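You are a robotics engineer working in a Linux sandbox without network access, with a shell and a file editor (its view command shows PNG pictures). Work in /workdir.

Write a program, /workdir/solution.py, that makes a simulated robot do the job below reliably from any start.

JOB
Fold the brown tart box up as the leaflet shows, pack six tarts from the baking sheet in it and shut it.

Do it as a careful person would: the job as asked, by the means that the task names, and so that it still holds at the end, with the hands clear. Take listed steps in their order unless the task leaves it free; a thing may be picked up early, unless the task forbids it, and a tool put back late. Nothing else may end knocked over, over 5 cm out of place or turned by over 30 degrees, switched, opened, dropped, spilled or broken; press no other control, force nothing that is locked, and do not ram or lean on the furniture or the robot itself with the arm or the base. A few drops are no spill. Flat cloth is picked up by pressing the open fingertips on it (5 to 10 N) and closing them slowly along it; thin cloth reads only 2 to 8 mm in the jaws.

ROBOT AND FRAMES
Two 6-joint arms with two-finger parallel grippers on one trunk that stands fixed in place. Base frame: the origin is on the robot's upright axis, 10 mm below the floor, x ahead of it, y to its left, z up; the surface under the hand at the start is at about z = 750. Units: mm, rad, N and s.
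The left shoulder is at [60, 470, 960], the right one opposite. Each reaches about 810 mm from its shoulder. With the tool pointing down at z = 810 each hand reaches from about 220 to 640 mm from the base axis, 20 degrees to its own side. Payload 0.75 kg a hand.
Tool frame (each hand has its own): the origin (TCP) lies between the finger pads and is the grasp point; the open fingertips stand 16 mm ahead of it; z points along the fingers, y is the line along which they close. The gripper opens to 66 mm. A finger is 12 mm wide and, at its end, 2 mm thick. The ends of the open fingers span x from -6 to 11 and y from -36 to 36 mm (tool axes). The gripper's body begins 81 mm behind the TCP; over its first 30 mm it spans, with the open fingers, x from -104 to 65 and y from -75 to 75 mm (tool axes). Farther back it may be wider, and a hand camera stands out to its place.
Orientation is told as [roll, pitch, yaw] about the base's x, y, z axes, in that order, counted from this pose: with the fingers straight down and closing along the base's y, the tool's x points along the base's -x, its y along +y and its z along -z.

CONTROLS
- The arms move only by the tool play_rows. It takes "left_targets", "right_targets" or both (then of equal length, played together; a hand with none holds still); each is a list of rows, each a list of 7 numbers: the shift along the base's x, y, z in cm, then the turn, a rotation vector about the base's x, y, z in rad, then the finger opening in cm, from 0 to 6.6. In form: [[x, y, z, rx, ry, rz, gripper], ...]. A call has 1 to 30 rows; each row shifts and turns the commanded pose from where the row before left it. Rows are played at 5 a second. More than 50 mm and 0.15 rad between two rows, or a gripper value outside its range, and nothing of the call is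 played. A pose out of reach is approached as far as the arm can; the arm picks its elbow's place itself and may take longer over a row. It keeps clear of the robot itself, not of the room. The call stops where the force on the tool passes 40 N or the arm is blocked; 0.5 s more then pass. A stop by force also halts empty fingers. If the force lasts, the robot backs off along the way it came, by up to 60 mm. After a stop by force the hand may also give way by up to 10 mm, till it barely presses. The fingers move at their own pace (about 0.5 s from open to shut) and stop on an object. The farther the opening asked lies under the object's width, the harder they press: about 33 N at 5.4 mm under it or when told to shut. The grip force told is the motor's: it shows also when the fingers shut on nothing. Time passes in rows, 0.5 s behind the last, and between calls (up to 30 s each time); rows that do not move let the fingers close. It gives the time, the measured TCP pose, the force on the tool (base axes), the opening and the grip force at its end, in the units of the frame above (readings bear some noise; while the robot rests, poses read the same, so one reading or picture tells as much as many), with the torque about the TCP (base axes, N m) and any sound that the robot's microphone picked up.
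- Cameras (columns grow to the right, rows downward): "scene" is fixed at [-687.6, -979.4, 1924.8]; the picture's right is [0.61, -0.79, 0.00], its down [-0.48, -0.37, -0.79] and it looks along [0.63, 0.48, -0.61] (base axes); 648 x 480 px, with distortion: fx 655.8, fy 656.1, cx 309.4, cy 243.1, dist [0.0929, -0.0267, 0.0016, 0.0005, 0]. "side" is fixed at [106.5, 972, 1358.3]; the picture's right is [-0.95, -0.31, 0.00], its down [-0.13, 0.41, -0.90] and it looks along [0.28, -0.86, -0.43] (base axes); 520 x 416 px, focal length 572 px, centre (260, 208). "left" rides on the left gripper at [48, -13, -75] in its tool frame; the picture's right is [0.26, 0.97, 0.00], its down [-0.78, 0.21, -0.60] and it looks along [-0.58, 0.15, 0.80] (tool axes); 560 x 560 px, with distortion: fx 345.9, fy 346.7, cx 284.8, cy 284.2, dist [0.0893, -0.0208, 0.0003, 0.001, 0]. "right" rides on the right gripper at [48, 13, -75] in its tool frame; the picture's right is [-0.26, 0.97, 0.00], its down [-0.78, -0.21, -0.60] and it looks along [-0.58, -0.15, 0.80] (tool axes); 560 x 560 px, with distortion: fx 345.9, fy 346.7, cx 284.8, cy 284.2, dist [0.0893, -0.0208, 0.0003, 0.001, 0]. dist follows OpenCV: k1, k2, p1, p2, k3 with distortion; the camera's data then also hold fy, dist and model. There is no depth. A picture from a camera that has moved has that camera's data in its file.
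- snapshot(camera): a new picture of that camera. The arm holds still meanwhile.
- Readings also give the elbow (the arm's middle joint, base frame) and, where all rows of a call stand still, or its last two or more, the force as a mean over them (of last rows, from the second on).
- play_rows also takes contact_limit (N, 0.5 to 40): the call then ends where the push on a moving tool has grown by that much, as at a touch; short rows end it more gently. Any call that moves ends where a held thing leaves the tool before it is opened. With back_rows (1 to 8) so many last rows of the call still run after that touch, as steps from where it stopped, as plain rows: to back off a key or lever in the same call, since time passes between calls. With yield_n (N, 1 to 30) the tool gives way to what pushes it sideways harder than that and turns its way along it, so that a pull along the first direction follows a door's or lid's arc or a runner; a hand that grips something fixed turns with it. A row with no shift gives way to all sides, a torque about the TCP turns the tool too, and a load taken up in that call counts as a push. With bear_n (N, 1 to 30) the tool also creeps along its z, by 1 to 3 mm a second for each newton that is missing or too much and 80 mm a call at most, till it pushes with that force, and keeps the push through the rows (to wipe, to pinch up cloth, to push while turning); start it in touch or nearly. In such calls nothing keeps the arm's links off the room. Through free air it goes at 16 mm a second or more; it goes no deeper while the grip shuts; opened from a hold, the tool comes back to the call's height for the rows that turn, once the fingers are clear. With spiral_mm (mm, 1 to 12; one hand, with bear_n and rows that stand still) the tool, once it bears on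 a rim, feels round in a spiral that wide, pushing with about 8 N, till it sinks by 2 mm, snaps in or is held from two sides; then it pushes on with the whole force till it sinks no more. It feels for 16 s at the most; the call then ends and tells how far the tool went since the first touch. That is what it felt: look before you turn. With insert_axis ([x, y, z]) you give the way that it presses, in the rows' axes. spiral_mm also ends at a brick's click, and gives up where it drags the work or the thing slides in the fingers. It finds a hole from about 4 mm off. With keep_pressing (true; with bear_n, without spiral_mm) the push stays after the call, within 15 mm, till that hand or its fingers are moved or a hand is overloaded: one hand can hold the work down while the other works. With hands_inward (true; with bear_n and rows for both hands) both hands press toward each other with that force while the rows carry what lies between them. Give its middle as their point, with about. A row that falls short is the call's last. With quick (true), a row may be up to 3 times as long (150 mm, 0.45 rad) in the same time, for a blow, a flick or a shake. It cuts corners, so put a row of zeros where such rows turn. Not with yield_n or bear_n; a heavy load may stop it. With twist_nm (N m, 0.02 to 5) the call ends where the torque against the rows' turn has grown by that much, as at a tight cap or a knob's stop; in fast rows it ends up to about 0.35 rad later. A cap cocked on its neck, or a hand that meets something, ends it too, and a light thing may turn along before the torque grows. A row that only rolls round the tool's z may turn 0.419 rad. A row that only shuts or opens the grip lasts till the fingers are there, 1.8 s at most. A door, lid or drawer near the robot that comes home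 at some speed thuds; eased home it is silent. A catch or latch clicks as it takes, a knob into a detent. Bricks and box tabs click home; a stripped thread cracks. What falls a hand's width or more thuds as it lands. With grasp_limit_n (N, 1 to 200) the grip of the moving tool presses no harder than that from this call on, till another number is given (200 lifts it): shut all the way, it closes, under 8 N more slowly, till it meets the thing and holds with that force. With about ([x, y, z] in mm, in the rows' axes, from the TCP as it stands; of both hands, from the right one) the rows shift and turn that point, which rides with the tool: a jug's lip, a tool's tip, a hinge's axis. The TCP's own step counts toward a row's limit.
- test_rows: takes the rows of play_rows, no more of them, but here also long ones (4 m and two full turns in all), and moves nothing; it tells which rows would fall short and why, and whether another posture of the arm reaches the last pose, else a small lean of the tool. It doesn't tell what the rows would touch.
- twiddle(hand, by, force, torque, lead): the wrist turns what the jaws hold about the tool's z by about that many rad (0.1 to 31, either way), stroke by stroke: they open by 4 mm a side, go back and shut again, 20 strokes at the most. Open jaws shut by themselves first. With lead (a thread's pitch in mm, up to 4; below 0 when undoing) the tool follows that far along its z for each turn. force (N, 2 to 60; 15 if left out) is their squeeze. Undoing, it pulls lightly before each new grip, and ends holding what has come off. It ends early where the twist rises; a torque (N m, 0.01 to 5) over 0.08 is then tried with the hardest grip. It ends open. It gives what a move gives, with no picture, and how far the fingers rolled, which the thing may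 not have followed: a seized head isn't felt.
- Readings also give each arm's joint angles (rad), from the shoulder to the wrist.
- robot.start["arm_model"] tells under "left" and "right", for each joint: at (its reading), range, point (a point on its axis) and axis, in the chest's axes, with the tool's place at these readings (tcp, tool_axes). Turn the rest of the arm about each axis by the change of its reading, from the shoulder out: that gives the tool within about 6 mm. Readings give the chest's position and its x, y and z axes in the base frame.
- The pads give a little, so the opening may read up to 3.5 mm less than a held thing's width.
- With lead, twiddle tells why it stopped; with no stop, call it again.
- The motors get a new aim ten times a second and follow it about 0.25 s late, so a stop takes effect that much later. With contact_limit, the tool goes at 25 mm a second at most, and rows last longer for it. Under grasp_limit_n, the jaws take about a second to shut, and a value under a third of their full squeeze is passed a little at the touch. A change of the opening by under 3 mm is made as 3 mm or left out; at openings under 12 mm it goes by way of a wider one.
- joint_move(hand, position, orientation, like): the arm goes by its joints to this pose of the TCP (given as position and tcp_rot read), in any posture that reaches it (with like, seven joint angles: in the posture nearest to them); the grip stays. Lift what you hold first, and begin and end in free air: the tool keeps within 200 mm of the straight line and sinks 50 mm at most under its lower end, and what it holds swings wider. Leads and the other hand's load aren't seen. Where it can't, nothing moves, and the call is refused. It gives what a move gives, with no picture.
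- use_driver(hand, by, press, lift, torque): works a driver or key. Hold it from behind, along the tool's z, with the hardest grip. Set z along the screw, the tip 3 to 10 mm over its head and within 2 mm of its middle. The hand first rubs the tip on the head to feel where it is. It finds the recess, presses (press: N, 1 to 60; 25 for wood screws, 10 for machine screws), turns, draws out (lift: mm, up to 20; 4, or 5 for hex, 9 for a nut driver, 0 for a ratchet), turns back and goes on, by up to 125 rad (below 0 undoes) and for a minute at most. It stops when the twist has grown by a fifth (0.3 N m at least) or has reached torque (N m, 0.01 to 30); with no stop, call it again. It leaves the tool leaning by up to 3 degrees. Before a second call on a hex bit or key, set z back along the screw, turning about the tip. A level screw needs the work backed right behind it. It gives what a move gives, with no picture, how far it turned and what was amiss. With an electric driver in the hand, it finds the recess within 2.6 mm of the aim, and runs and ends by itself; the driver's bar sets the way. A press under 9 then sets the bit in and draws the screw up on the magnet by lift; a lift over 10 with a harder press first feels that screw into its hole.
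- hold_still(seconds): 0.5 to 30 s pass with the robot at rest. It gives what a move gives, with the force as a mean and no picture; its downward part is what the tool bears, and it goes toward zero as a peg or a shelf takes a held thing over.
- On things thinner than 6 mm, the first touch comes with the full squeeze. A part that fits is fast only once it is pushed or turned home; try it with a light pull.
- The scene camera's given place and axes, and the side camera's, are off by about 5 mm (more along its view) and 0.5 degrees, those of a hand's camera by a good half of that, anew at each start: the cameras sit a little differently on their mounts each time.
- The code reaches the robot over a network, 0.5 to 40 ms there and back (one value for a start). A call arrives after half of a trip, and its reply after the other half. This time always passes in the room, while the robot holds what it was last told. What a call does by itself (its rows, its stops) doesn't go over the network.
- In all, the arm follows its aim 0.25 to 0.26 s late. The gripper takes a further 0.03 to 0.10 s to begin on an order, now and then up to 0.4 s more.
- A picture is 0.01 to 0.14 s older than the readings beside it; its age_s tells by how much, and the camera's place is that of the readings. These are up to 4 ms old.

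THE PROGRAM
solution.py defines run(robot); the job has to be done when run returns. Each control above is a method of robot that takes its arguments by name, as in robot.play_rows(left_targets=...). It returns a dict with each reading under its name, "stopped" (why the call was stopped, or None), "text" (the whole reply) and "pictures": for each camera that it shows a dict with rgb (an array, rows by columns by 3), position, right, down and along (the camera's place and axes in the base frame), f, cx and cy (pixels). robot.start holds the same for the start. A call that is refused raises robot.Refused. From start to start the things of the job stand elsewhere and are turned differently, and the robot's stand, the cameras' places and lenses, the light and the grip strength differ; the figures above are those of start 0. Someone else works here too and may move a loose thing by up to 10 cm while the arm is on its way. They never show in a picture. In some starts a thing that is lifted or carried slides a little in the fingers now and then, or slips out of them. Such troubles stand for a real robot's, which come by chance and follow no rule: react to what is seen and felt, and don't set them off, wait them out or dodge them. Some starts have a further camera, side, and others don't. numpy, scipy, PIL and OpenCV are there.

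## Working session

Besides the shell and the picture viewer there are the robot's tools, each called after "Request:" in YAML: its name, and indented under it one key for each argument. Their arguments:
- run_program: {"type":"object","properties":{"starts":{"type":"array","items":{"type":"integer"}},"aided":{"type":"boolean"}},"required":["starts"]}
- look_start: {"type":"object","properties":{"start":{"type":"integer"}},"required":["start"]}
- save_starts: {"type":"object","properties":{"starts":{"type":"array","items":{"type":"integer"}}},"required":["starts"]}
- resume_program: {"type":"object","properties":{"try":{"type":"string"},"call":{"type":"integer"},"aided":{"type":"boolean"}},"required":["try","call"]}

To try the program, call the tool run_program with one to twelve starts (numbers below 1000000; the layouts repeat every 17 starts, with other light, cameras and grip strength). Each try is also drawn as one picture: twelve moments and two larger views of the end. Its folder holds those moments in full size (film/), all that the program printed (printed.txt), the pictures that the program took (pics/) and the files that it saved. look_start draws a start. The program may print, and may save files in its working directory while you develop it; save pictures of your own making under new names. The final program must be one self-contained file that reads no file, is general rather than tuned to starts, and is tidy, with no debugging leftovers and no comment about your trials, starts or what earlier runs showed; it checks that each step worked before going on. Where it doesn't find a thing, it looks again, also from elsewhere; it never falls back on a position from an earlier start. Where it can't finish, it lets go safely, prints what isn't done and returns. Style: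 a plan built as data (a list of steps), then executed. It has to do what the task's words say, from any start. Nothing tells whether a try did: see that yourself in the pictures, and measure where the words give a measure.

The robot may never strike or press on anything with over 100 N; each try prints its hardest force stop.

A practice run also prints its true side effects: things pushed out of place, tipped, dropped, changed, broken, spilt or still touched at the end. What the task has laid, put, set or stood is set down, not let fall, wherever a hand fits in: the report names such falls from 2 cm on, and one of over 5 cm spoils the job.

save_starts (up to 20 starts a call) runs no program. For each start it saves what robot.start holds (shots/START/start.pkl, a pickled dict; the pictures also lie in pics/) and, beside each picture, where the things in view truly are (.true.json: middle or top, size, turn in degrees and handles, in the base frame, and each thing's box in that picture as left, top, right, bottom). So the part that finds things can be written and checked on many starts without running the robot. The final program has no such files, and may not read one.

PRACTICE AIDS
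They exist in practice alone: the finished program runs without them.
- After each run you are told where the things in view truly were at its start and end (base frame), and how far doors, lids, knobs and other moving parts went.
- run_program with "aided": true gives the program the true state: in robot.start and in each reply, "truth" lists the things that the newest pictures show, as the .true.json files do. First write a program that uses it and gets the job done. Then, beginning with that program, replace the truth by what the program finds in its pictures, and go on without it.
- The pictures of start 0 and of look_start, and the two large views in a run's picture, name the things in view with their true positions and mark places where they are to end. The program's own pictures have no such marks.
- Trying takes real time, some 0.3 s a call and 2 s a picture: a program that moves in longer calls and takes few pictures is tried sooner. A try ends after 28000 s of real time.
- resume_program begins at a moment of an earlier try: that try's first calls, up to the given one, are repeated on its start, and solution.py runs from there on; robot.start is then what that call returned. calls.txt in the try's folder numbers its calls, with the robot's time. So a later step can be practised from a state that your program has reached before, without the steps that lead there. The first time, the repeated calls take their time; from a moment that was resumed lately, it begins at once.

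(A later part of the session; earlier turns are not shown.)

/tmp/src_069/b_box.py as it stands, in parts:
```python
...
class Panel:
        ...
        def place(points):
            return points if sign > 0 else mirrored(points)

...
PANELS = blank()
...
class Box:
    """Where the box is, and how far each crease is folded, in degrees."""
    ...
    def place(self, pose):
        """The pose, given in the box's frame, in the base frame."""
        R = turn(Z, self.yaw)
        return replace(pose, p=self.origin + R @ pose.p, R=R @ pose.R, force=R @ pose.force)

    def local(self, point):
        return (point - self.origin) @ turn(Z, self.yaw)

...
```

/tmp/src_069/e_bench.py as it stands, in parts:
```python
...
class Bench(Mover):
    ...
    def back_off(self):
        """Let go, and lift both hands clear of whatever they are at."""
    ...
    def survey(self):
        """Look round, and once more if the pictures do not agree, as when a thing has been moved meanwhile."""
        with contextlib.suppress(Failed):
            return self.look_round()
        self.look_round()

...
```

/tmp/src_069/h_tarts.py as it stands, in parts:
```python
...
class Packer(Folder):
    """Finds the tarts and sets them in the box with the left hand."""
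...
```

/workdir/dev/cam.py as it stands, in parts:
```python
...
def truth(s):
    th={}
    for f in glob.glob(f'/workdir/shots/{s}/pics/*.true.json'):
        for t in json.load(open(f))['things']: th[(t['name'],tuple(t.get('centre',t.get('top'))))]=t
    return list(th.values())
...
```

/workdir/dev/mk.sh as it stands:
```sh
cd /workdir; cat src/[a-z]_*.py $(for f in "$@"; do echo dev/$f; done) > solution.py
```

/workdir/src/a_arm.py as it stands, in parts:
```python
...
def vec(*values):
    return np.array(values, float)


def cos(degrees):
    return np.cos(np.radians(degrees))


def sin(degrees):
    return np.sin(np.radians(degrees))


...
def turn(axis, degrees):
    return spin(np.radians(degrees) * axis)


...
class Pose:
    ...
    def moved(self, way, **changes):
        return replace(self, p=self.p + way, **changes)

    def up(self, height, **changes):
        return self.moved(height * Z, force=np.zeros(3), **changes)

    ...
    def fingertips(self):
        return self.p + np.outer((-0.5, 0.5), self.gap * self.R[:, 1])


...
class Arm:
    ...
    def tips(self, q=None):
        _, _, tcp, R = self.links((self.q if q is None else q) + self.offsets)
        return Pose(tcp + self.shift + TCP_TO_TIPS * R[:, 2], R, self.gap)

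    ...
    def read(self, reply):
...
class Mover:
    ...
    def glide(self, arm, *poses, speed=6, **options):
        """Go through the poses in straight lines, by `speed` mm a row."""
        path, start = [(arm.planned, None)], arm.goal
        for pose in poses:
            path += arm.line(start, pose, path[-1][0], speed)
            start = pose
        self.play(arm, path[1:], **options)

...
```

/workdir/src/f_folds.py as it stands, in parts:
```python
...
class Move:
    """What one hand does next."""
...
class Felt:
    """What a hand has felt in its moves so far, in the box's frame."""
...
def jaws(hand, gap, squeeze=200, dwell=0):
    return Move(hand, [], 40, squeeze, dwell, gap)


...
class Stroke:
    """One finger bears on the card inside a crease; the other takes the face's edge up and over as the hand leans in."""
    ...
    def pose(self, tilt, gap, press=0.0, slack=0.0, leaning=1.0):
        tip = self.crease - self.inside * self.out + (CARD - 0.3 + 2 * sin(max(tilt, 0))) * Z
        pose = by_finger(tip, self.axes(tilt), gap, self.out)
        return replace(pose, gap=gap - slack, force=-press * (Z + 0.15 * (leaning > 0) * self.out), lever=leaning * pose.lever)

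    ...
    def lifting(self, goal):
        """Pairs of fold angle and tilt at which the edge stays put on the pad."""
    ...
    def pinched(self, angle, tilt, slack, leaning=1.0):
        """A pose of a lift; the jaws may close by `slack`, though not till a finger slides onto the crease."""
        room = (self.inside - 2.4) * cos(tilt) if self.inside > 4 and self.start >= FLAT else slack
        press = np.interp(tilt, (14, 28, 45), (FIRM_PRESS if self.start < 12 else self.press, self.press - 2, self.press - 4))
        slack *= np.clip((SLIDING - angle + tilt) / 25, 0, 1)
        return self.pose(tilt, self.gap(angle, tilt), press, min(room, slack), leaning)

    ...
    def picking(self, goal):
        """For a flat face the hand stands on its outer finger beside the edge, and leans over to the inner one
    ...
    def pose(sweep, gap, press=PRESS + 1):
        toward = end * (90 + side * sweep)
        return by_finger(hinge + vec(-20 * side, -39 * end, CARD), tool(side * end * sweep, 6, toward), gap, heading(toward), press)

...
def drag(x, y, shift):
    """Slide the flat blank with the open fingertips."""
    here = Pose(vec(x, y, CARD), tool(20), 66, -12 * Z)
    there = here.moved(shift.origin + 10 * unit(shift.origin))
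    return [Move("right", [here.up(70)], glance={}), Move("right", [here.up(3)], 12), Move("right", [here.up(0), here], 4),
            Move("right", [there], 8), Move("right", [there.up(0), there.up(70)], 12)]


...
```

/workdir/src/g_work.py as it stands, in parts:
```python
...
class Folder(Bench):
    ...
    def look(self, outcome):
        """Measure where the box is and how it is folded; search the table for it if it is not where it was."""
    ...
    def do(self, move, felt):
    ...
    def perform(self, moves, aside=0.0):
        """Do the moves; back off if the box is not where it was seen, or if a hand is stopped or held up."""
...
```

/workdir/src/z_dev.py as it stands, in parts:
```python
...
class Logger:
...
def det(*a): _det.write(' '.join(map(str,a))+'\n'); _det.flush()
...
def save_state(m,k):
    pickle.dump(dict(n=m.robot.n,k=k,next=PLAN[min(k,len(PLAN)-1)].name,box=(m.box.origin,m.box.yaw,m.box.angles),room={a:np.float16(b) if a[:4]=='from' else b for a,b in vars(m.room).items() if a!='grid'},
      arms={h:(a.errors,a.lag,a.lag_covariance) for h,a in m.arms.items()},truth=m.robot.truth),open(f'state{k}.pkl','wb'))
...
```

Request:
run_program:
  starts: [21,24,31,32]
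  aided: true

```text
start 21: the program ran to its end; ended at 337 s after 189 calls; force stops 1, the hardest at 45 N; side effects: none; picture: runs/076_start21/film.png
truly, at the start (base frame, mm): brown tart box middle [330.0, -244.0, 735.0], turned 155.0 degrees; tart middle [431.0, 163.0, 749.0], turned 138.0 degrees; brown tart box inside top [330.0, -245.0, 737.0], turned 155.0 degrees; tart middle [353.0, 201.0, 749.0], turned 175.0 degrees; tart middle [398.0, 93.0, 749.0], turned -148.0 degrees; tart middle [319.0, 131.0, 749.0], turned -111.0 degrees; tart middle [465.0, 233.0, 749.0], turned 64.0 degrees; tart middle [386.0, 271.0, 749.0], turned 101.0 degrees; brown tart box inner wall middle [399.0, -94.0, 735.0], turned to -0.0 degrees (shut 90.0, open 0.0); brown tart box wall top middle [387.0, -120.0, 735.0], turned to -0.0 degrees (shut 90.0, open 0.0); brown tart box front wall middle [375.0, -146.0, 735.0], turned to -0.0 degrees (shut 90.0, open 0.0); brown tart box left front ear middle [495.0, -201.0, 735.0], turned to -0.0 degrees (shut 90.0, open 0.0); brown tart box right front ear middle [255.0, -91.0, 735.0], turned to -0.0 degrees (shut 90.0, open 0.0); brown tart box left side middle [451.0, -299.0, 735.0], turned to 0.0 degrees (shut 90.0, open 0.0); baking sheet middle [392.0, 182.0, 739.0], turned 154.0 degrees; brown tart box right side middle [210.0, -189.0, 735.0], turned to 0.0 degrees (shut 90.0, open 0.0)
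truly, at the end (base frame, mm): brown tart box middle [349.0, -138.0, 735.0], turned 160.0 degrees; tart middle [431.0, 163.0, 749.0], turned 138.0 degrees; brown tart box inside top [348.0, -140.0, 737.0], turned 160.0 degrees; tart middle [353.0, 201.0, 749.0], turned 175.0 degrees; tart middle [398.0, 93.0, 749.0], turned -148.0 degrees; tart middle [319.0, 131.0, 749.0], turned -111.0 degrees; tart middle [465.0, 233.0, 749.0], turned 64.0 degrees; tart middle [386.0, 271.0, 749.0], turned 101.0 degrees; brown tart box front wall middle [385.0, -38.0, 735.0], turned to 0.0 degrees (shut 90.0, open 0.0); brown tart box back wall middle [312.0, -239.0, 735.0], turned to -0.0 degrees (shut 90.0, open 0.0); brown tart box right side middle [225.0, -93.0, 735.0], turned to 0.1 degrees (shut 90.0, open 0.0); brown tart box wall top middle [395.0, -11.0, 735.0], turned to 0.0 degrees (shut 90.0, open 0.0); brown tart box left side middle [473.0, -184.0, 736.0], turned to 1.2 degrees (shut 90.0, open 0.0); brown tart box inner wall middle [405.0, 16.0, 735.0], turned to -0.0 degrees (shut 90.0, open 0.0); brown tart box right front ear middle [262.0, 8.0, 735.0], turned to 0.0 degrees (shut 90.0, open 0.0); brown tart box left front ear middle [510.0, -83.0, 736.0], turned to -0.1 degrees (shut 90.0, open 0.0)
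truly, parts that move: brown tart box inner wall turns from 90 (shut) to 0 (open) degrees: -0 at the start, -0 to -0 on the way, -0 at the end; brown tart box wall top turns from 90 (shut) to 0 (open) degrees: -0 at the start, -0 to -0 on the way, 0 at the end; brown tart box front wall turns from 90 (shut) to 0 (open) degrees: -0 at the start, -0 to -0 on the way, 0 at the end; brown tart box left front ear turns from 90 (shut) to 0 (open) degrees: -0 at the start, -0.1 to -0 on the way, -0.1 at the end; brown tart box right front ear turns from 90 (shut) to 0 (open) degrees: -0 at the start, -0 to -0 on the way, 0 at the end; brown tart box left side turns from 90 (shut) to 0 (open) degrees: 0 at the start, 0 to 16.9 on the way, 1.2 at the end; brown tart box right side turns from 90 (shut) to 0 (open) degrees: 0 at the start, 0 to 0.1 on the way, 0.1 at the end; brown tart box right back ear turns from 90 (shut) to 0 (open) degrees: 0 at the start, 0 to 0 on the way, 0 at the end

start 24: the program ran to its end; ended at 435 s after 252 calls; force stops 1, the hardest at 40 N; side effects: none; picture: runs/076_start24/film.png
truly, at the start (base frame, mm): brown tart box middle [359.0, -227.0, 742.0], turned -173.0 degrees; tart middle [471.0, 154.0, 755.0], turned -17.0 degrees; brown tart box inside top [359.0, -229.0, 743.0], turned -173.0 degrees; tart middle [420.0, 87.0, 755.0], turned -91.0 degrees; tart middle [453.0, 274.0, 755.0], turned 20.0 degrees; tart middle [402.0, 207.0, 755.0], turned -54.0 degrees; tart middle [350.0, 140.0, 755.0], turned -128.0 degrees; tart middle [523.0, 220.0, 755.0], turned 57.0 degrees; brown tart box wall top middle [343.0, -92.0, 742.0], turned to -0.0 degrees (shut 90.0, open 0.0); brown tart box inner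 wall middle [340.0, -64.0, 742.0], turned to -0.0 degrees (shut 90.0, open 0.0); brown tart box front wall middle [347.0, -121.0, 742.0], turned to -0.0 degrees (shut 90.0, open 0.0); baking sheet middle [436.0, 180.0, 745.0], turned -38.0 degrees; brown tart box right front ear middle [216.0, -136.0, 742.0], turned to -0.0 degrees (shut 90.0, open 0.0); brown tart box left front ear middle [478.0, -105.0, 742.0], turned to -0.0 degrees (shut 90.0, open 0.0); brown tart box right side middle [228.0, -243.0, 742.0], turned to 0.0 degrees (shut 90.0, open 0.0); brown tart box left side middle [491.0, -212.0, 742.0], turned to 0.0 degrees (shut 90.0, open 0.0)
truly, at the end (base frame, mm): brown tart box middle [393.0, -413.0, 742.0], turned -174.0 degrees; tart middle [473.0, 158.0, 755.0], turned -17.0 degrees; brown tart box inside top [393.0, -415.0, 743.0], turned -174.0 degrees; tart middle [421.0, 92.0, 755.0], turned -91.0 degrees; tart middle [456.0, 279.0, 755.0], turned 20.0 degrees; tart middle [404.0, 212.0, 755.0], turned -54.0 degrees; tart middle [352.0, 146.0, 755.0], turned -128.0 degrees; tart middle [525.0, 224.0, 755.0], turned 57.0 degrees; tart box leaflet middle [659.0, -320.0, 873.0], turned -85.0 degrees; brown tart box left side middle [525.0, -400.0, 742.0], turned to 0.1 degrees (shut 90.0, open 0.0); brown tart box left front ear middle [514.0, -293.0, 742.0], turned to 0.1 degrees (shut 90.0, open 0.0); brown tart box front wall middle [383.0, -306.0, 742.0], turned to -0.0 degrees (shut 90.0, open 0.0); brown tart box wall top middle [380.0, -277.0, 742.0], turned to 0.1 degrees (shut 90.0, open 0.0); brown tart box inner wall middle [377.0, -249.0, 742.0], turned to 0.0 degrees (shut 90.0, open 0.0); brown tart box left back ear middle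 [535.0, -506.0, 742.0], turned to 0.1 degrees (shut 90.0, open 0.0); brown tart box back wall middle [404.0, -520.0, 742.0], turned to -0.0 degrees (shut 90.0, open 0.0)
truly, parts that move: brown tart box wall top turns from 90 (shut) to 0 (open) degrees: -0 at the start, -0 to 0.1 on the way, 0.1 at the end; brown tart box inner wall turns from 90 (shut) to 0 (open) degrees: -0 at the start, -0 to -0 on the way, 0 at the end; brown tart box front wall turns from 90 (shut) to 0 (open) degrees: -0 at the start, -0 to 0.1 on the way, -0 at the end; brown tart box right front ear turns from 90 (shut) to 0 (open) degrees: -0 at the start, -0 to 0.3 on the way, 0.3 at the end; brown tart box left front ear turns from 90 (shut) to 0 (open) degrees: -0 at the start, -0 to 0.1 on the way, 0.1 at the end; brown tart box right side turns from 90 (shut) to 0 (open) degrees: 0 at the start, 0 to 0.5 on the way, 0.5 at the end; brown tart box left side turns from 90 (shut) to 0 (open) degrees: 0 at the start, 0 to 13.3 on the way, 0.1 at the end; brown tart box right back ear turns from 90 (shut) to 0 (open) degrees: 0 at the start, 0 to 0.2 on the way, 0.2 at the end

start 31: the program ran to its end; ended at 377 s after 221 calls; force stops 0; side effects: none; picture: runs/076_start31/film.png
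truly, at the start (base frame, mm): brown tart box middle [276.0, -85.0, 744.0], turned 166.0 degrees; tart middle [488.0, 234.0, 758.0], turned -17.0 degrees; brown tart box inside top [276.0, -87.0, 746.0], turned 166.0 degrees; tart middle [372.0, 255.0, 758.0], turned 20.0 degrees; tart middle [423.0, 186.0, 758.0], turned -54.0 degrees; tart middle [322.0, 324.0, 758.0], turned 94.0 degrees; tart middle [438.0, 303.0, 758.0], turned 57.0 degrees; tart middle [387.0, 372.0, 758.0], turned 131.0 degrees; brown tart box front wall middle [302.0, 19.0, 744.0], turned to -0.0 degrees (shut 90.0, open 0.0); brown tart box wall top middle [309.0, 47.0, 744.0], turned to -0.0 degrees (shut 90.0, open 0.0); brown tart box inner wall middle [316.0, 74.0, 744.0], turned to -0.0 degrees (shut 90.0, open 0.0); brown tart box left front ear middle [431.0, -13.0, 744.0], turned to -0.0 degrees (shut 90.0, open 0.0); brown tart box left side middle [405.0, -117.0, 744.0], turned to 0.0 degrees (shut 90.0, open 0.0); baking sheet middle [405.0, 279.0, 748.0], turned 36.0 degrees; brown tart box back wall middle [250.0, -189.0, 744.0], turned to -0.0 degrees (shut 90.0, open 0.0); brown tart box left back ear middle [379.0, -221.0, 744.0], turned to 0.0 degrees (shut 90.0, open 0.0)
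truly, at the end (base frame, mm): brown tart box middle [419.0, -127.0, 744.0], turned 166.0 degrees; tart middle [488.0, 234.0, 758.0], turned -17.0 degrees; brown tart box inside top [419.0, -129.0, 746.0], turned 166.0 degrees; tart middle [372.0, 255.0, 758.0], turned 20.0 degrees; tart middle [423.0, 186.0, 758.0], turned -54.0 degrees; tart middle [322.0, 324.0, 758.0], turned 94.0 degrees; tart middle [438.0, 303.0, 758.0], turned 57.0 degrees; tart middle [387.0, 372.0, 758.0], turned 131.0 degrees; brown tart box front wall middle [445.0, -23.0, 744.0], turned to 0.0 degrees (shut 90.0, open 0.0); brown tart box back wall middle [393.0, -231.0, 744.0], turned to 0.0 degrees (shut 90.0, open 0.0); brown tart box right side middle [291.0, -95.0, 744.0], turned to 0.1 degrees (shut 90.0, open 0.0); brown tart box wall top middle [452.0, 5.0, 744.0], turned to 0.0 degrees (shut 90.0, open 0.0); brown tart box left side middle [548.0, -159.0, 744.0], turned to 0.1 degrees (shut 90.0, open 0.0); brown tart box inner wall middle [459.0, 33.0, 744.0], turned to 0.0 degrees (shut 90.0, open 0.0); brown tart box right front ear middle [317.0, 9.0, 744.0], turned to 0.0 degrees (shut 90.0, open 0.0); brown tart box right back ear middle [265.0, -199.0, 744.0], turned to 0.0 degrees (shut 90.0, open 0.0)
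truly, parts that move: brown tart box front wall turns from 90 (shut) to 0 (open) degrees: -0 at the start, -0 to -0 on the way, 0 at the end; brown tart box wall top turns from 90 (shut) to 0 (open) degrees: -0 at the start, -0 to -0 on the way, 0 at the end; brown tart box inner wall turns from 90 (shut) to 0 (open) degrees: -0 at the start, -0 to -0 on the way, 0 at the end; brown tart box left front ear turns from 90 (shut) to 0 (open) degrees: -0 at the start, -0 to 0.1 on the way, 0.1 at the end; brown tart box left side turns from 90 (shut) to 0 (open) degrees: 0 at the start, 0 to 12.3 on the way, 0.1 at the end; brown tart box back wall turns from 90 (shut) to 0 (open) degrees: -0 at the start, -0.1 to -0 on the way, 0 at the end; brown tart box left back ear turns from 90 (shut) to 0 (open) degrees: 0 at the start, 0 to 0 on the way, 0 at the end; brown tart box lid turns from 90 (shut) to 0 (open) degrees: -0 at the start, -0 to -0 on the way, -0 at the end

start 32: the program ran to its end; ended at 439 s after 246 calls; force stops 0; side effects: none; picture: runs/076_start32/film.png
truly, at the start (base frame, mm): brown tart box middle [346.0, -71.0, 735.0], turned 162.0 degrees; tart middle [367.0, 355.0, 749.0], turned 88.0 degrees; brown tart box inside top [346.0, -73.0, 737.0], turned 162.0 degrees; tart middle [274.0, 240.0, 749.0], turned -124.0 degrees; tart middle [426.0, 307.0, 749.0], turned 51.0 degrees; tart middle [333.0, 192.0, 749.0], turned -161.0 degrees; tart middle [320.0, 298.0, 749.0], turned 162.0 degrees; tart middle [380.0, 250.0, 749.0], turned 125.0 degrees; brown tart box right front ear middle [254.0, 72.0, 735.0], turned to -0.0 degrees (shut 90.0, open 0.0); brown tart box right side middle [220.0, -30.0, 735.0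], turned to 0.0 degrees (shut 90.0, open 0.0); brown tart box front wall middle [379.0, 31.0, 735.0], turned to -0.0 degrees (shut 90.0, open 0.0); brown tart box wall top middle [388.0, 59.0, 735.0], turned to -0.0 degrees (shut 90.0, open 0.0); brown tart box inner wall middle [397.0, 86.0, 735.0], turned to -0.0 degrees (shut 90.0, open 0.0); brown tart box right back ear middle [188.0, -132.0, 735.0], turned to 0.0 degrees (shut 90.0, open 0.0); brown tart box back wall middle [313.0, -173.0, 735.0], turned to -0.0 degrees (shut 90.0, open 0.0); brown tart box left front ear middle [505.0, -9.0, 735.0], turned to -0.0 degrees (shut 90.0, open 0.0)
truly, at the end (base frame, mm): brown tart box middle [509.0, -431.0, 736.0], turned 163.0 degrees; tart middle [367.0, 355.0, 749.0], turned 88.0 degrees; brown tart box inside top [508.0, -432.0, 737.0], turned 163.0 degrees; tart middle [274.0, 240.0, 749.0], turned -124.0 degrees; tart middle [426.0, 307.0, 749.0], turned 51.0 degrees; tart middle [333.0, 192.0, 749.0], turned -161.0 degrees; tart middle [320.0, 298.0, 749.0], turned 162.0 degrees; tart middle [380.0, 250.0, 749.0], turned 125.0 degrees; brown tart box lid middle [448.0, -631.0, 735.0], turned to 0.0 degrees (shut 90.0, open 0.0); brown tart box lid flap middle [419.0, -724.0, 736.0], turned to 0.1 degrees (shut 90.0, open 0.0); brown tart box right lid wing middle [331.0, -598.0, 740.0], turned to 12.0 degrees (shut 90.0, open 0.0); brown tart box left lid wing middle [563.0, -669.0, 736.0], turned to 0.5 degrees (shut 90.0, open 0.0); brown tart box back wall middle [477.0, -533.0, 736.0], turned to -0.1 degrees (shut 90.0, open 0.0); brown tart box right back ear middle [351.0, -494.0, 736.0], turned to 0.0 degrees (shut 90.0, open 0.0); baking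 sheet middle [350.0, 274.0, 739.0], turned 141.0 degrees; brown tart box left back ear middle [604.0, -571.0, 736.0], turned to 0.0 degrees (shut 90.0, open 0.0)
truly, parts that move: brown tart box right front ear turns from 90 (shut) to 0 (open) degrees: -0 at the start, -0 to -0 on the way, 0 at the end; brown tart box right side turns from 90 (shut) to 0 (open) degrees: 0 at the start, 0 to 9.3 on the way, 0 at the end; brown tart box front wall turns from 90 (shut) to 0 (open) degrees: -0 at the start, -0 to 0.1 on the way, 0 at the end; brown tart box wall top turns from 90 (shut) to 0 (open) degrees: -0 at the start, -0 to -0 on the way, 0 at the end; brown tart box inner wall turns from 90 (shut) to 0 (open) degrees: -0 at the start, -0 to -0 on the way, -0 at the end; brown tart box right back ear turns from 90 (shut) to 0 (open) degrees: 0 at the start, 0 to 0 on the way, 0 at the end; brown tart box back wall turns from 90 (shut) to 0 (open) degrees: -0 at the start, -0.1 to 0.1 on the way, -0.1 at the end; brown tart box left front ear turns from 90 (shut) to 0 (open) degrees: -0 at the start, -0 to -0 on the way, 0 at the end
```

```bash
cd /workdir; for r in runs/076*; do echo $r; grep '^~' $r/det.txt | cut -c1-300; done
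```

```text
runs/076_start21
~ far side 16 10 |a0 h0.7 g59.0 17 F26 |a7 h0.9 g58.7 16 F22 |a10 h1.2 g58.7 16 F22 |a12 h0.8 g58.3 16 F23 |a17 h1.2 g58.3 14 F25 |a1 h15.5 g45.4 0 F26
~!! stopped in row 3 (right hand): the force on the tool passed its limit at 45 N (the readings are from after the stop); the commanded pose is now the measured one
~!! there is no room for the hands
~!! there is no room for the hands
runs/076_start24
~ far side 16 10 |a0 h0.3 g59.2 14 F26 |a8 h0.2 g59.2 13 F22 |a10 h0.4 g58.8 12 F23 |a13 h-0.1 g58.8 14 F21 |a0 h13.1 g45.6 0 F28
~!! there is no room for the hands
~!! stopped in row 2 (right hand): the force on the tool passed its limit at 40 N (the readings are from after the stop); the commanded pose is now the measured one
~ near wing 16 16 |a0 h-0.2 g59.5 14 F21 |a8 h-0.2 g59.2 13 F27 |a11 h-0.1 g59.2 13 F26 |a14 h-0.1 g58.8 14 F28 |a19 h-0.1 g58.5 14 F28 |a25 h0.1 g57.8 14 F29 |a32 h-0.0 g57.1 14 F30 |a13 h11.7 g43.2 0 F16
runs/076_start31
~ far side 16 10 |a0 h0.6 g61.9 16 F29 |a7 h0.6 g61.9 14 F27 |a10 h0.5 g61.6 15 F26 |a12 h0.5 g61.6 13 F25 |a0 h13.3 g49.0 0 F25
~ far wing 22 16 |a0 h0.5 g60.4 19 F27 |a7 h0.3 g60.0 18 F21 |a11 h0.4 g59.7 17 F24 |a14 h0.2 g59.7 20 F24 |a20 h0.1 g58.9 18 F28 |a6 h10.7 g43.7 0 F23
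~ near side 22 10 |a0 h0.7 g61.2 19 F23 |a6 h0.5 g60.8 19 F24 |a9 h0.6 g60.8 19 F23 |a12 h0.4 g60.4 18 F24 |a0 h11.8 g46.0 0 F22
~!! there is no room for the hands
runs/076_start32
~ far side 16 10 |a0 h0.4 g56.5 14 F26 |a7 h0.5 g56.3 14 F21 |a9 h0.6 g56.2 14 F24 |a12 h0.6 g56.0 13 F23 |a0 h13.2 g47.5 0 F26
~ far wing 22 16 |a0 h0.1 g56.5 20 F28 |a7 h0.1 g56.3 19 F24 |a0 h6.2 g45.2 0 F21
~ near side 22 10 |a1 h0.4 g60.1 22 F28 |a7 h0.4 g59.9 22 F25 |a9 h0.2 g59.8 21 F24 |a0 h9.6 g49.7 0 F24
~ near wing 16 16 |a0 h0.0 g60.7 15 F19 |a7 h-0.2 g60.3 13 F29 |a10 h0.0 g60.1 14 F29 |a13 h-0.2 g59.9 15 F29 |a19 h-0.2 g59.4 13 F27 |a25 h-0.5 g58.7 14 F29 |a32 h-0.6 g57.8 14 F29 |a12 h11.3 g42.7 0 F16
```

```bash
cd /workdir; cat > dev/e19.py <<'EOF'

def run(robot):
    L=Logger(robot); m=Packer(L); m.survey(); save_state(m,1); a=m.right; m.number=0; name='far side'
    m.perform(drag(0,-60,Box(m.box.local(vec(320,-200,m.box.origin[2])),0))); m.box=replace(m.box,origin=vec(320,-200,m.box.origin[2])); m.look({})
    for v in ({},dict(sq=6),dict(sq=22),dict(sq=200,slack=5),dict(push=-.15),dict(push=.4),dict(early=1),dict(early=1,sq=22),dict(roll=8),dict(roll=-8),dict(roll=22),dict(roll=-22),
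              dict(yaw=7),dict(yaw=-7),dict(yaw=20),dict(yaw=-20),dict(roll=20,yaw=15),dict(roll=20,yaw=-15),dict(press=16),dict(inside=4),{}):
        p=dict(sq=13,slack=14,push=.15,early=0,roll=0,yaw=0,press=25,inside=9); p.update(v); sq=p['sq']
        try:
            P=PANELS[name]; S=Stroke(P.crease,P.outward,P.length,0,57,steepest=37,press=25)
            ax=S.axes; S.axes=lambda t:ax(t)@turn(Z,p['yaw'])@turn(Y,p['roll'])
            mv=S.picking(174); mv=mv[:-4]; d=p['inside']-S.inside; S.inside=p['inside']
            mv=[replace(x,poses=[q.moved(-d*S.out) for q in x.poses]) for x in mv]
            pairs=np.array(S.lifting(174)); g=S.inside+S.length-p['slack']
            mv[-1]=jaws('right',g,sq,0.5)
            if p['early']: mv=mv[:6]+[mv[-1]]+[replace(x,when=None,squeeze=sq,poses=[replace(q,gap=g) for q in x.poses]) for x in mv[6:13:2]]
            felt=Felt(np.zeros(3)); seen={None:True}
            for x in mv:
                if x.when not in seen: seen[x.when]=x.when(felt)
                if seen[x.when]: m.do(x,felt)
            def st():
                t=m.box.local(a.tips().fingertips())-vec(*P.crease,0); t=t[np.argsort(t@S.out)]; an=L.truth[name]['now']; t[:,2]+=2.8-t[0,2]
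                F=a.force@turn(Z,m.box.yaw)
                return f"|a{an:.1f} h{(t[1,2]-1.5-P.length*sin(an))/cos(an)+1.5:.1f} g{a.gap:.1f} {a.grip:.0f} F{F[0]:.0f},{F[2]:.0f}"
            o=['~',v,st()]; end='held'
            for an in np.r_[7,np.arange(9,22,1)]:
                q=S.pinched(an,np.interp(an,*pairs.T),9)
                m.do(Move('right',[replace(q,gap=g,force=-p['press']*(Z+p['push']*S.out))],15,sq),felt)
                if L.truth[name]['now']<2: end='SLIP'; break
                o.append(st())
                if L.truth[name]['now']>12.9: break
            det(*o[:3],*o[3:][-2:],end)
            m.glide(a,*[m.box.place(q.moved(felt.offset)) for q in (replace(S.pinched(3,0,9),gap=g),S.pose(0,66,7),S.pose(0,66,4),S.pose(0,66).up(10),S.pose(0,66).up(75))],speed=10,grasp_limit_n=sq)
        except (Stopped,Failed,Unreachable) as e: det('~!!',v,str(e)[:40]); m.back_off(); m.look({})
EOF
sh dev/mk.sh e19.py
```

```text
(no output)
```

Request:
run_program:
  starts: [31,32]
  aided: true

```text
start 31: the program ran to its end; ended at 765 s after 568 calls; force stops 2, the hardest at 40 N; side effects: none; picture: runs/077_start31/film.png
truly, at the start (base frame, mm): brown tart box middle [276.0, -85.0, 744.0], turned 166.0 degrees; tart middle [488.0, 234.0, 758.0], turned -17.0 degrees; brown tart box inside top [276.0, -87.0, 746.0], turned 166.0 degrees; tart middle [372.0, 255.0, 758.0], turned 20.0 degrees; tart middle [423.0, 186.0, 758.0], turned -54.0 degrees; tart middle [322.0, 324.0, 758.0], turned 94.0 degrees; tart middle [438.0, 303.0, 758.0], turned 57.0 degrees; tart middle [387.0, 372.0, 758.0], turned 131.0 degrees; brown tart box front wall middle [302.0, 19.0, 744.0], turned to -0.0 degrees (shut 90.0, open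 0.0); brown tart box wall top middle [309.0, 47.0, 744.0], turned to -0.0 degrees (shut 90.0, open 0.0); brown tart box inner wall middle [316.0, 74.0, 744.0], turned to -0.0 degrees (shut 90.0, open 0.0); brown tart box left front ear middle [431.0, -13.0, 744.0], turned to -0.0 degrees (shut 90.0, open 0.0); brown tart box left side middle [405.0, -117.0, 744.0], turned to 0.0 degrees (shut 90.0, open 0.0); baking sheet middle [405.0, 279.0, 748.0], turned 36.0 degrees; brown tart box back wall middle [250.0, -189.0, 744.0], turned to -0.0 degrees (shut 90.0, open 0.0); brown tart box left back ear middle [379.0, -221.0, 744.0], turned to 0.0 degrees (shut 90.0, open 0.0)
truly, at the end (base frame, mm): brown tart box middle [250.0, -147.0, 744.0], turned 154.0 degrees; tart middle [488.0, 234.0, 758.0], turned -17.0 degrees; brown tart box inside top [249.0, -148.0, 746.0], turned 154.0 degrees; tart middle [372.0, 255.0, 758.0], turned 20.0 degrees; tart middle [423.0, 186.0, 758.0], turned -54.0 degrees; tart middle [322.0, 324.0, 758.0], turned 94.0 degrees; tart middle [438.0, 303.0, 758.0], turned 57.0 degrees; tart middle [387.0, 372.0, 758.0], turned 131.0 degrees; brown tart box left side middle [369.0, -204.0, 745.0], turned to 0.8 degrees (shut 90.0, open 0.0); brown tart box left front ear middle [416.0, -107.0, 745.0], turned to 0.1 degrees (shut 90.0, open 0.0); brown tart box left back ear middle [322.0, -300.0, 745.0], turned to 0.3 degrees (shut 90.0, open 0.0); brown tart box front wall middle [297.0, -50.0, 744.0], turned to 0.1 degrees (shut 90.0, open 0.0); brown tart box back wall middle [203.0, -243.0, 744.0], turned to 0.0 degrees (shut 90.0, open 0.0); brown tart box wall top middle [309.0, -24.0, 744.0], turned to 0.0 degrees (shut 90.0,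 open 0.0); brown tart box inner wall middle [321.0, 1.0, 744.0], turned to 0.0 degrees (shut 90.0, open 0.0); brown tart box left lid wing middle [267.0, -391.0, 744.0], turned to 0.0 degrees (shut 90.0, open 0.0)
truly, parts that move: brown tart box front wall turns from 90 (shut) to 0 (open) degrees: -0 at the start, -0 to 0.2 on the way, 0.1 at the end; brown tart box wall top turns from 90 (shut) to 0 (open) degrees: -0 at the start, -0 to -0 on the way, 0 at the end; brown tart box inner wall turns from 90 (shut) to 0 (open) degrees: -0 at the start, -0 to -0 on the way, 0 at the end; brown tart box left front ear turns from 90 (shut) to 0 (open) degrees: -0 at the start, -0 to 0.1 on the way, 0.1 at the end; brown tart box left side turns from 90 (shut) to 0 (open) degrees: 0 at the start, 0 to 13.8 on the way, 0.8 at the end; brown tart box back wall turns from 90 (shut) to 0 (open) degrees: -0 at the start, -0 to -0 on the way, 0 at the end; brown tart box left back ear turns from 90 (shut) to 0 (open) degrees: 0 at the start, 0 to 0.3 on the way, 0.3 at the end; brown tart box lid turns from 90 (shut) to 0 (open) degrees: -0 at the start, -0 to -0 on the way, 0 at the end

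start 32: the program ran to its end; ended at 781 s after 563 calls; force stops 2, the hardest at 40 N; side effects: none; picture: runs/077_start32/film.png
truly, at the start (base frame, mm): brown tart box middle [346.0, -71.0, 735.0], turned 162.0 degrees; tart middle [367.0, 355.0, 749.0], turned 88.0 degrees; brown tart box inside top [346.0, -73.0, 737.0], turned 162.0 degrees; tart middle [274.0, 240.0, 749.0], turned -124.0 degrees; tart middle [426.0, 307.0, 749.0], turned 51.0 degrees; tart middle [333.0, 192.0, 749.0], turned -161.0 degrees; tart middle [320.0, 298.0, 749.0], turned 162.0 degrees; tart middle [380.0, 250.0, 749.0], turned 125.0 degrees; brown tart box right front ear middle [254.0, 72.0, 735.0], turned to -0.0 degrees (shut 90.0, open 0.0); brown tart box right side middle [220.0, -30.0, 735.0], turned to 0.0 degrees (shut 90.0, open 0.0); brown tart box front wall middle [379.0, 31.0, 735.0], turned to -0.0 degrees (shut 90.0, open 0.0); brown tart box wall top middle [388.0, 59.0, 735.0], turned to -0.0 degrees (shut 90.0, open 0.0); brown tart box inner wall middle [397.0, 86.0, 735.0], turned to -0.0 degrees (shut 90.0, open 0.0); brown tart box right back ear middle [188.0, -132.0, 735.0], turned to 0.0 degrees (shut 90.0, open 0.0); brown tart box back wall middle [313.0, -173.0, 735.0], turned to -0.0 degrees (shut 90.0, open 0.0); brown tart box left front ear middle [505.0, -9.0, 735.0], turned to -0.0 degrees (shut 90.0, open 0.0)
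truly, at the end (base frame, mm): brown tart box middle [268.0, -165.0, 736.0], turned 154.0 degrees; tart middle [367.0, 355.0, 749.0], turned 88.0 degrees; brown tart box inside top [267.0, -167.0, 737.0], turned 154.0 degrees; tart middle [274.0, 240.0, 749.0], turned -124.0 degrees; tart middle [426.0, 307.0, 749.0], turned 51.0 degrees; tart middle [333.0, 192.0, 749.0], turned -161.0 degrees; tart middle [320.0, 298.0, 749.0], turned 162.0 degrees; tart middle [380.0, 250.0, 749.0], turned 125.0 degrees; brown tart box left side middle [387.0, -223.0, 736.0], turned to 0.0 degrees (shut 90.0, open 0.0); brown tart box left front ear middle [434.0, -126.0, 736.0], turned to 0.1 degrees (shut 90.0, open 0.0); brown tart box left back ear middle [340.0, -319.0, 736.0], turned to 0.2 degrees (shut 90.0, open 0.0); brown tart box front wall middle [315.0, -69.0, 736.0], turned to 0.1 degrees (shut 90.0, open 0.0); brown tart box back wall middle [221.0, -262.0, 736.0], turned to 0.0 degrees (shut 90.0, open 0.0); brown tart box wall top middle [327.0, -43.0, 736.0], turned to 0.0 degrees (shut 90.0, open 0.0); brown tart box inner wall middle [340.0, -17.0, 736.0], turned to 0.0 degrees (shut 90.0, open 0.0); brown tart box left lid wing middle [285.0, -410.0, 736.0], turned to 0.0 degrees (shut 90.0, open 0.0)
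truly, parts that move: brown tart box right front ear turns from 90 (shut) to 0 (open) degrees: -0 at the start, -0 to -0 on the way, -0 at the end; brown tart box right side turns from 90 (shut) to 0 (open) degrees: 0 at the start, 0 to 0 on the way, 0 at the end; brown tart box front wall turns from 90 (shut) to 0 (open) degrees: -0 at the start, -0 to 0.2 on the way, 0.1 at the end; brown tart box wall top turns from 90 (shut) to 0 (open) degrees: -0 at the start, -0 to -0 on the way, 0 at the end; brown tart box inner wall turns from 90 (shut) to 0 (open) degrees: -0 at the start, -0 to -0 on the way, 0 at the end; brown tart box right back ear turns from 90 (shut) to 0 (open) degrees: 0 at the start, 0 to 0 on the way, 0 at the end; brown tart box back wall turns from 90 (shut) to 0 (open) degrees: -0 at the start, -0 to -0 on the way, 0 at the end; brown tart box left front ear turns from 90 (shut) to 0 (open) degrees: -0 at the start, -0 to 0.1 on the way, 0.1 at the end
```

```bash
cd /workdir; for r in runs/077*; do echo $r; grep '^~' $r/det.txt | tr -d "'" | cut -c1-200; done
```

```text
runs/077_start31
~ {} |a0.0 h0.3 g59.3 12 F6,28 |a12.4 h0.1 g58.5 10 F12,26 |a13.4 h0.1 g58.5 13 F10,26 held
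~ {sq: 6} |a0.1 h0.3 g58.9 8 F6,28 |a12.5 h0.1 g58.5 6 F13,26 |a13.2 h0.1 g58.5 6 F12,28 held
~ {sq: 22} |a1.4 h-0.1 g60.0 19 F5,24 |a12.0 h-0.2 g59.7 18 F13,28 |a13.0 h-0.2 g59.7 17 F13,28 held
~ {sq: 200, slack: 5} |a0.1 h0.3 g58.1 10 F4,28 |a12.1 h0.1 g57.4 7 F13,26 |a13.0 h0.0 g57.4 8 F14,25 held
~ {push: -0.15} |a0.3 h0.6 g61.6 12 F5,26 |a7.0 h0.9 g61.6 12 F-5,26 SLIP
~ {push: 0.4} |a0.5 h0.4 g60.4 13 F4,27 |a10.4 h0.8 g56.6 11 F13,26 |a11.1 h0.9 g56.6 11 F15,27 SLIP
~ {early: 1} |a-0.0 h2.4 g45.2 0 F11,24 SLIP
~!! {early: 1, sq: 22} the box has moved
~ {roll: 8} |a0.0 h0.9 g60.0 11 F3,26 |a9.7 h1.2 g58.9 10 F15,26 |a10.6 h1.2 g58.9 13 F14,25 SLIP
~ {roll: -8} |a0.2 h0.2 g60.4 11 F4,27 |a12.8 h-0.0 g60.0 12 F11,25 |a13.6 h0.0 g59.7 11 F11,27 held
~ {roll: 22} |a1.1 h-0.2 g60.4 12 F7,25 |a11.9 h0.0 g58.5 11 F11,25 |a12.8 h0.1 g58.5 10 F13,27 SLIP
~ {roll: -22} |a0.0 h1.4 g60.0 13 F5,28 |a12.3 h1.1 g59.3 10 F12,25 |a13.0 h1.2 g59.3 13 F11,28 held
~ {yaw: 7} |a0.3 h0.2 g62.7 12 F6,26 |a12.5 h0.8 g61.2 13 F11,28 |a13.3 h0.7 g61.2 13 F13,26 held
~ {yaw: -7} |a0.2 h0.7 g60.8 13 F0,22 |a9.9 h0.6 g60.0 11 F7,25 |a10.5 h0.8 g60.0 11 F7,27 SLIP
~ {yaw: 20} |a0.9 h-0.1 g65.7 12 F8,25 |a11.6 h-0.1 g64.6 12 F11,28 |a13.0 h-0.1 g64.6 12 F12,27 held
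~!! {yaw: -20} stopped in row 6 (right hand): the force
~ {roll: 20, yaw: 15} |a-0.0 h1.5 g58.5 11 F6,26 SLIP
~!! {roll: 20, yaw: -15} stopped in row 5 (right hand): the force
~ {press: 16} |a0.0 h1.0 g58.5 12 F1,26 |a9.5 h0.8 g58.1 11 F5,16 |a10.4 h0.7 g58.1 11 F5,17 SLIP
~ {inside: 4} |a0.5 h0.6 g55.5 12 F1,25 |a12.5 h0.4 g54.7 11 F9,27 |a13.2 h0.5 g54.7 10 F9,27 held
~ {} |a1.2 h-0.9 g60.0 13 F4,28 |a12.9 h-1.2 g59.3 11 F8,26 |a13.8 h-1.2 g59.3 10 F8,26 held
runs/077_start32
~ {} |a0.0 h0.6 g56.3 12 F3,29 |a12.8 h0.4 g55.6 12 F14,25 |a13.6 h0.4 g55.6 12 F14,24 held
~ {sq: 6} |a0.0 h0.5 g57.4 4 F1,28 |a12.1 h0.4 g56.9 7 F13,26 |a13.1 h0.4 g56.9 5 F13,24 held
~ {sq: 22} |a1.2 h-0.8 g56.5 22 F5,29 |a12.8 h-1.0 g56.2 21 F12,22 |a13.4 h-1.1 g56.0 21 F12,26 held
~ {sq: 200, slack: 5} |a1.0 h-0.8 g57.1 5 F6,26 |a12.6 h-0.7 g56.5 4 F13,26 |a13.4 h-0.6 g56.5 3 F13,26 held
~ {push: -0.15} |a0.2 h0.4 g56.3 12 F5,28 |a9.3 h0.6 g56.0 12 F-2,26 |a10.4 h0.5 g56.0 12 F-3,25 SLIP
~ {push: 0.4} |a0.1 h0.6 g56.0 12 F4,29 |a12.9 h0.5 g53.3 11 F14,27 |a14.0 h0.6 g53.3 12 F14,26 held
~ {early: 1} |a-0.0 h2.7 g45.2 0 F10,24 SLIP
~!! {early: 1, sq: 22} the box has moved
~ {roll: 8} |a0.1 h0.7 g56.3 12 F5,26 |a12.4 h0.6 g55.8 12 F11,26 |a13.6 h0.6 g55.6 11 F12,26 held
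~ {roll: -8} |a0.0 h0.0 g56.2 12 F3,29 |a12.2 h-0.3 g55.6 12 F9,24 |a13.0 h-0.3 g55.6 12 F10,23 held
~ {roll: 22} |a0.7 h0.1 g56.0 12 F6,24 |a12.5 h-0.2 g55.4 12 F12,25 |a13.1 h-0.3 g55.4 12 F11,26 held
~ {roll: -22} |a0.7 h-0.3 g55.1 12 F2,30 |a12.6 h-0.7 g54.5 11 F6,27 |a13.4 h-0.6 g54.5 12 F6,25 held
~ {yaw: 7} |a0.1 h0.8 g58.9 11 F7,26 |a12.4 h0.4 g58.3 11 F13,26 |a13.1 h0.4 g58.1 12 F13,25 held
~ {yaw: -7} |a0.2 h0.6 g63.2 12 F2,26 |a11.4 h0.4 g62.5 12 F7,28 |a12.0 h0.5 g62.5 12 F8,26 SLIP
~ {yaw: 20} |a1.1 h-0.1 g65.9 12 F5,25 |a12.9 h-0.1 g64.3 12 F11,28 |a14.0 h-0.1 g64.1 12 F10,27 held
~!! {yaw: -20} stopped in row 6 (right hand): the force
~ {roll: 20, yaw: 15} |a-0.0 h1.8 g54.2 11 F4,26 SLIP
~!! {roll: 20, yaw: -15} stopped in row 5 (right hand): the force
~ {press: 16} |a0.2 h0.5 g55.6 12 F5,29 |a11.4 h0.5 g55.1 12 F7,16 |a11.9 h0.5 g55.1 12 F7,16 SLIP
~ {inside: 4} |a0.2 h0.1 g52.0 12 F6,29 |a12.4 h-0.1 g51.5 12 F13,26 |a13.6 h-0.0 g51.5 12 F12,25 held
~ {} |a-0.0 h0.8 g55.4 12 F5,28 |a12.3 h0.6 g54.9 12 F12,25 |a13.1 h0.7 g54.9 12 F10,29 held
```

```bash
cd /workdir; python3 - <<'EOF'
s=open('dev/e19.py').read()
a=s.index("    for v in ("); b=s.index("        p=dict(")
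s=s[:a]+"""    for k,v in enumerate((dict(sq=13),dict(),dict(sq=200),dict(roll=12),dict(roll=-12),dict(roll=25),dict(roll=-25),dict(yaw=12),dict(yaw=20),dict(roll=-12,yaw=12),dict(roll=-20,sq=16),dict(yaw=20,sq=16),dict(roll=20,sq=16),dict(roll=-12,yaw=12,sq=16),
              dict(sq=200),dict(),dict(roll=-12),dict(roll=12),dict(yaw=12))):
        if k%5==4: m.look({})
"""+s[b:]
s=s.replace("p=dict(sq=13,slack=14,push=.15,early=0,roll=0,yaw=0,press=25,inside=9)","p=dict(sq=22,slack=11,push=-.15,early=0,roll=0,yaw=0,press=25,inside=8)")
s=s.replace("for an in np.r_[7,np.arange(9,22,1)]:","for an in np.r_[7,12,np.arange(14,22,1)]:").replace("15,sq),felt)\n                if L","15,11),felt)\n                if L").replace("det(*o[:3],*o[3:][-2:],end)","det(*o[:3],*o[3:][-1:],end)").replace(">12.9",">12.5")
open('dev/e20.py','w').write(s)
EOF
sh dev/mk.sh e20.py
```

```text
(no output)
```

Request:
run_program:
  starts: [31,32]
  aided: true

```text
start 31: the program ran to its end; ended at 702 s after 454 calls; force stops 0; side effects: none; picture: runs/078_start31/film.png
truly, at the start (base frame, mm): brown tart box middle [276.0, -85.0, 744.0], turned 166.0 degrees; tart middle [488.0, 234.0, 758.0], turned -17.0 degrees; brown tart box inside top [276.0, -87.0, 746.0], turned 166.0 degrees; tart middle [372.0, 255.0, 758.0], turned 20.0 degrees; tart middle [423.0, 186.0, 758.0], turned -54.0 degrees; tart middle [322.0, 324.0, 758.0], turned 94.0 degrees; tart middle [438.0, 303.0, 758.0], turned 57.0 degrees; tart middle [387.0, 372.0, 758.0], turned 131.0 degrees; brown tart box front wall middle [302.0, 19.0, 744.0], turned to -0.0 degrees (shut 90.0, open 0.0); brown tart box wall top middle [309.0, 47.0, 744.0], turned to -0.0 degrees (shut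 90.0, open 0.0); brown tart box inner wall middle [316.0, 74.0, 744.0], turned to -0.0 degrees (shut 90.0, open 0.0); brown tart box left front ear middle [431.0, -13.0, 744.0], turned to -0.0 degrees (shut 90.0, open 0.0); brown tart box left side middle [405.0, -117.0, 744.0], turned to 0.0 degrees (shut 90.0, open 0.0); baking sheet middle [405.0, 279.0, 748.0], turned 36.0 degrees; brown tart box back wall middle [250.0, -189.0, 744.0], turned to -0.0 degrees (shut 90.0, open 0.0); brown tart box left back ear middle [379.0, -221.0, 744.0], turned to 0.0 degrees (shut 90.0, open 0.0)
truly, at the end (base frame, mm): brown tart box middle [288.0, -210.0, 744.0], turned 166.0 degrees; tart middle [488.0, 234.0, 758.0], turned -17.0 degrees; brown tart box inside top [287.0, -212.0, 746.0], turned 166.0 degrees; tart middle [372.0, 255.0, 758.0], turned 20.0 degrees; tart middle [423.0, 186.0, 758.0], turned -54.0 degrees; tart middle [322.0, 324.0, 758.0], turned 94.0 degrees; tart middle [438.0, 303.0, 758.0], turned 57.0 degrees; tart middle [387.0, 372.0, 758.0], turned 131.0 degrees; brown tart box left side middle [416.0, -243.0, 744.0], turned to 0.3 degrees (shut 90.0, open 0.0); brown tart box left front ear middle [442.0, -139.0, 744.0], turned to 0.1 degrees (shut 90.0, open 0.0); brown tart box left back ear middle [389.0, -347.0, 745.0], turned to 0.2 degrees (shut 90.0, open 0.0); brown tart box front wall middle [314.0, -106.0, 744.0], turned to 0.0 degrees (shut 90.0, open 0.0); brown tart box back wall middle [261.0, -314.0, 744.0], turned to -0.0 degrees (shut 90.0, open 0.0); brown tart box wall top middle [322.0, -78.0, 744.0], turned to -0.0 degrees (shut 90.0, open 0.0); brown tart box inner wall middle [329.0, -51.0, 744.0], turned to -0.0 degrees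 (shut 90.0, open 0.0); brown tart box left lid wing middle [353.0, -446.0, 744.0], turned to 0.0 degrees (shut 90.0, open 0.0)
truly, parts that move: brown tart box front wall turns from 90 (shut) to 0 (open) degrees: -0 at the start, -0 to 0.1 on the way, 0 at the end; brown tart box wall top turns from 90 (shut) to 0 (open) degrees: -0 at the start, -0 to -0 on the way, -0 at the end; brown tart box inner wall turns from 90 (shut) to 0 (open) degrees: -0 at the start, -0 to -0 on the way, -0 at the end; brown tart box left front ear turns from 90 (shut) to 0 (open) degrees: -0 at the start, -0 to 0.1 on the way, 0.1 at the end; brown tart box left side turns from 90 (shut) to 0 (open) degrees: 0 at the start, -0.1 to 13.1 on the way, 0.3 at the end; brown tart box back wall turns from 90 (shut) to 0 (open) degrees: -0 at the start, -0 to 0.1 on the way, -0 at the end; brown tart box left back ear turns from 90 (shut) to 0 (open) degrees: 0 at the start, 0 to 0.2 on the way, 0.2 at the end; brown tart box lid turns from 90 (shut) to 0 (open) degrees: -0 at the start, -0 to -0 on the way, -0 at the end

start 32: the program ran to its end; ended at 686 s after 446 calls; force stops 1, the hardest at 40 N; side effects: none; picture: runs/078_start32/film.png
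truly, at the start (base frame, mm): brown tart box middle [346.0, -71.0, 735.0], turned 162.0 degrees; tart middle [367.0, 355.0, 749.0], turned 88.0 degrees; brown tart box inside top [346.0, -73.0, 737.0], turned 162.0 degrees; tart middle [274.0, 240.0, 749.0], turned -124.0 degrees; tart middle [426.0, 307.0, 749.0], turned 51.0 degrees; tart middle [333.0, 192.0, 749.0], turned -161.0 degrees; tart middle [320.0, 298.0, 749.0], turned 162.0 degrees; tart middle [380.0, 250.0, 749.0], turned 125.0 degrees; brown tart box right front ear middle [254.0, 72.0, 735.0], turned to -0.0 degrees (shut 90.0, open 0.0); brown tart box right side middle [220.0, -30.0, 735.0], turned to 0.0 degrees (shut 90.0, open 0.0); brown tart box front wall middle [379.0, 31.0, 735.0], turned to -0.0 degrees (shut 90.0, open 0.0); brown tart box wall top middle [388.0, 59.0, 735.0], turned to -0.0 degrees (shut 90.0, open 0.0); brown tart box inner wall middle [397.0, 86.0, 735.0], turned to -0.0 degrees (shut 90.0, open 0.0); brown tart box right back ear middle [188.0, -132.0, 735.0], turned to 0.0 degrees (shut 90.0, open 0.0); brown tart box back wall middle [313.0, -173.0, 735.0], turned to -0.0 degrees (shut 90.0, open 0.0); brown tart box left front ear middle [505.0, -9.0, 735.0], turned to -0.0 degrees (shut 90.0, open 0.0)
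truly, at the end (base frame, mm): brown tart box middle [292.0, -199.0, 736.0], turned 161.0 degrees; tart middle [367.0, 355.0, 749.0], turned 88.0 degrees; brown tart box inside top [291.0, -201.0, 737.0], turned 161.0 degrees; tart middle [274.0, 240.0, 749.0], turned -124.0 degrees; tart middle [426.0, 307.0, 749.0], turned 51.0 degrees; tart middle [333.0, 192.0, 749.0], turned -161.0 degrees; tart middle [320.0, 298.0, 749.0], turned 162.0 degrees; tart middle [380.0, 250.0, 749.0], turned 125.0 degrees; brown tart box left side middle [417.0, -241.0, 736.0], turned to 0.3 degrees (shut 90.0, open 0.0); brown tart box left back ear middle [383.0, -342.0, 736.0], turned to 0.2 degrees (shut 90.0, open 0.0); brown tart box left front ear middle [451.0, -139.0, 736.0], turned to 0.1 degrees (shut 90.0, open 0.0); brown tart box back wall middle [258.0, -301.0, 736.0], turned to -0.0 degrees (shut 90.0, open 0.0); brown tart box front wall middle [326.0, -97.0, 736.0], turned to 0.1 degrees (shut 90.0, open 0.0); brown tart box wall top middle [335.0, -70.0, 736.0], turned to -0.0 degrees (shut 90.0, open 0.0); brown tart box left lid wing middle [340.0, -439.0, 736.0], turned to 0.1 degrees (shut 90.0, open 0.0); brown tart box inner wall middle [344.0, -43.0, 736.0], turned to -0.0 degrees (shut 90.0, open 0.0)
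truly, parts that move: brown tart box right front ear turns from 90 (shut) to 0 (open) degrees: -0 at the start, -0 to 0.1 on the way, 0 at the end; brown tart box right side turns from 90 (shut) to 0 (open) degrees: 0 at the start, 0 to 0 on the way, 0 at the end; brown tart box front wall turns from 90 (shut) to 0 (open) degrees: -0 at the start, -0 to 0.2 on the way, 0.1 at the end; brown tart box wall top turns from 90 (shut) to 0 (open) degrees: -0 at the start, -0 to -0 on the way, -0 at the end; brown tart box inner wall turns from 90 (shut) to 0 (open) degrees: -0 at the start, -0 to -0 on the way, -0 at the end; brown tart box right back ear turns from 90 (shut) to 0 (open) degrees: 0 at the start, 0 to 0.1 on the way, 0.1 at the end; brown tart box back wall turns from 90 (shut) to 0 (open) degrees: -0 at the start, -0 to 0.1 on the way, -0 at the end; brown tart box left front ear turns from 90 (shut) to 0 (open) degrees: -0 at the start, -0 to 0.2 on the way, 0.1 at the end
```

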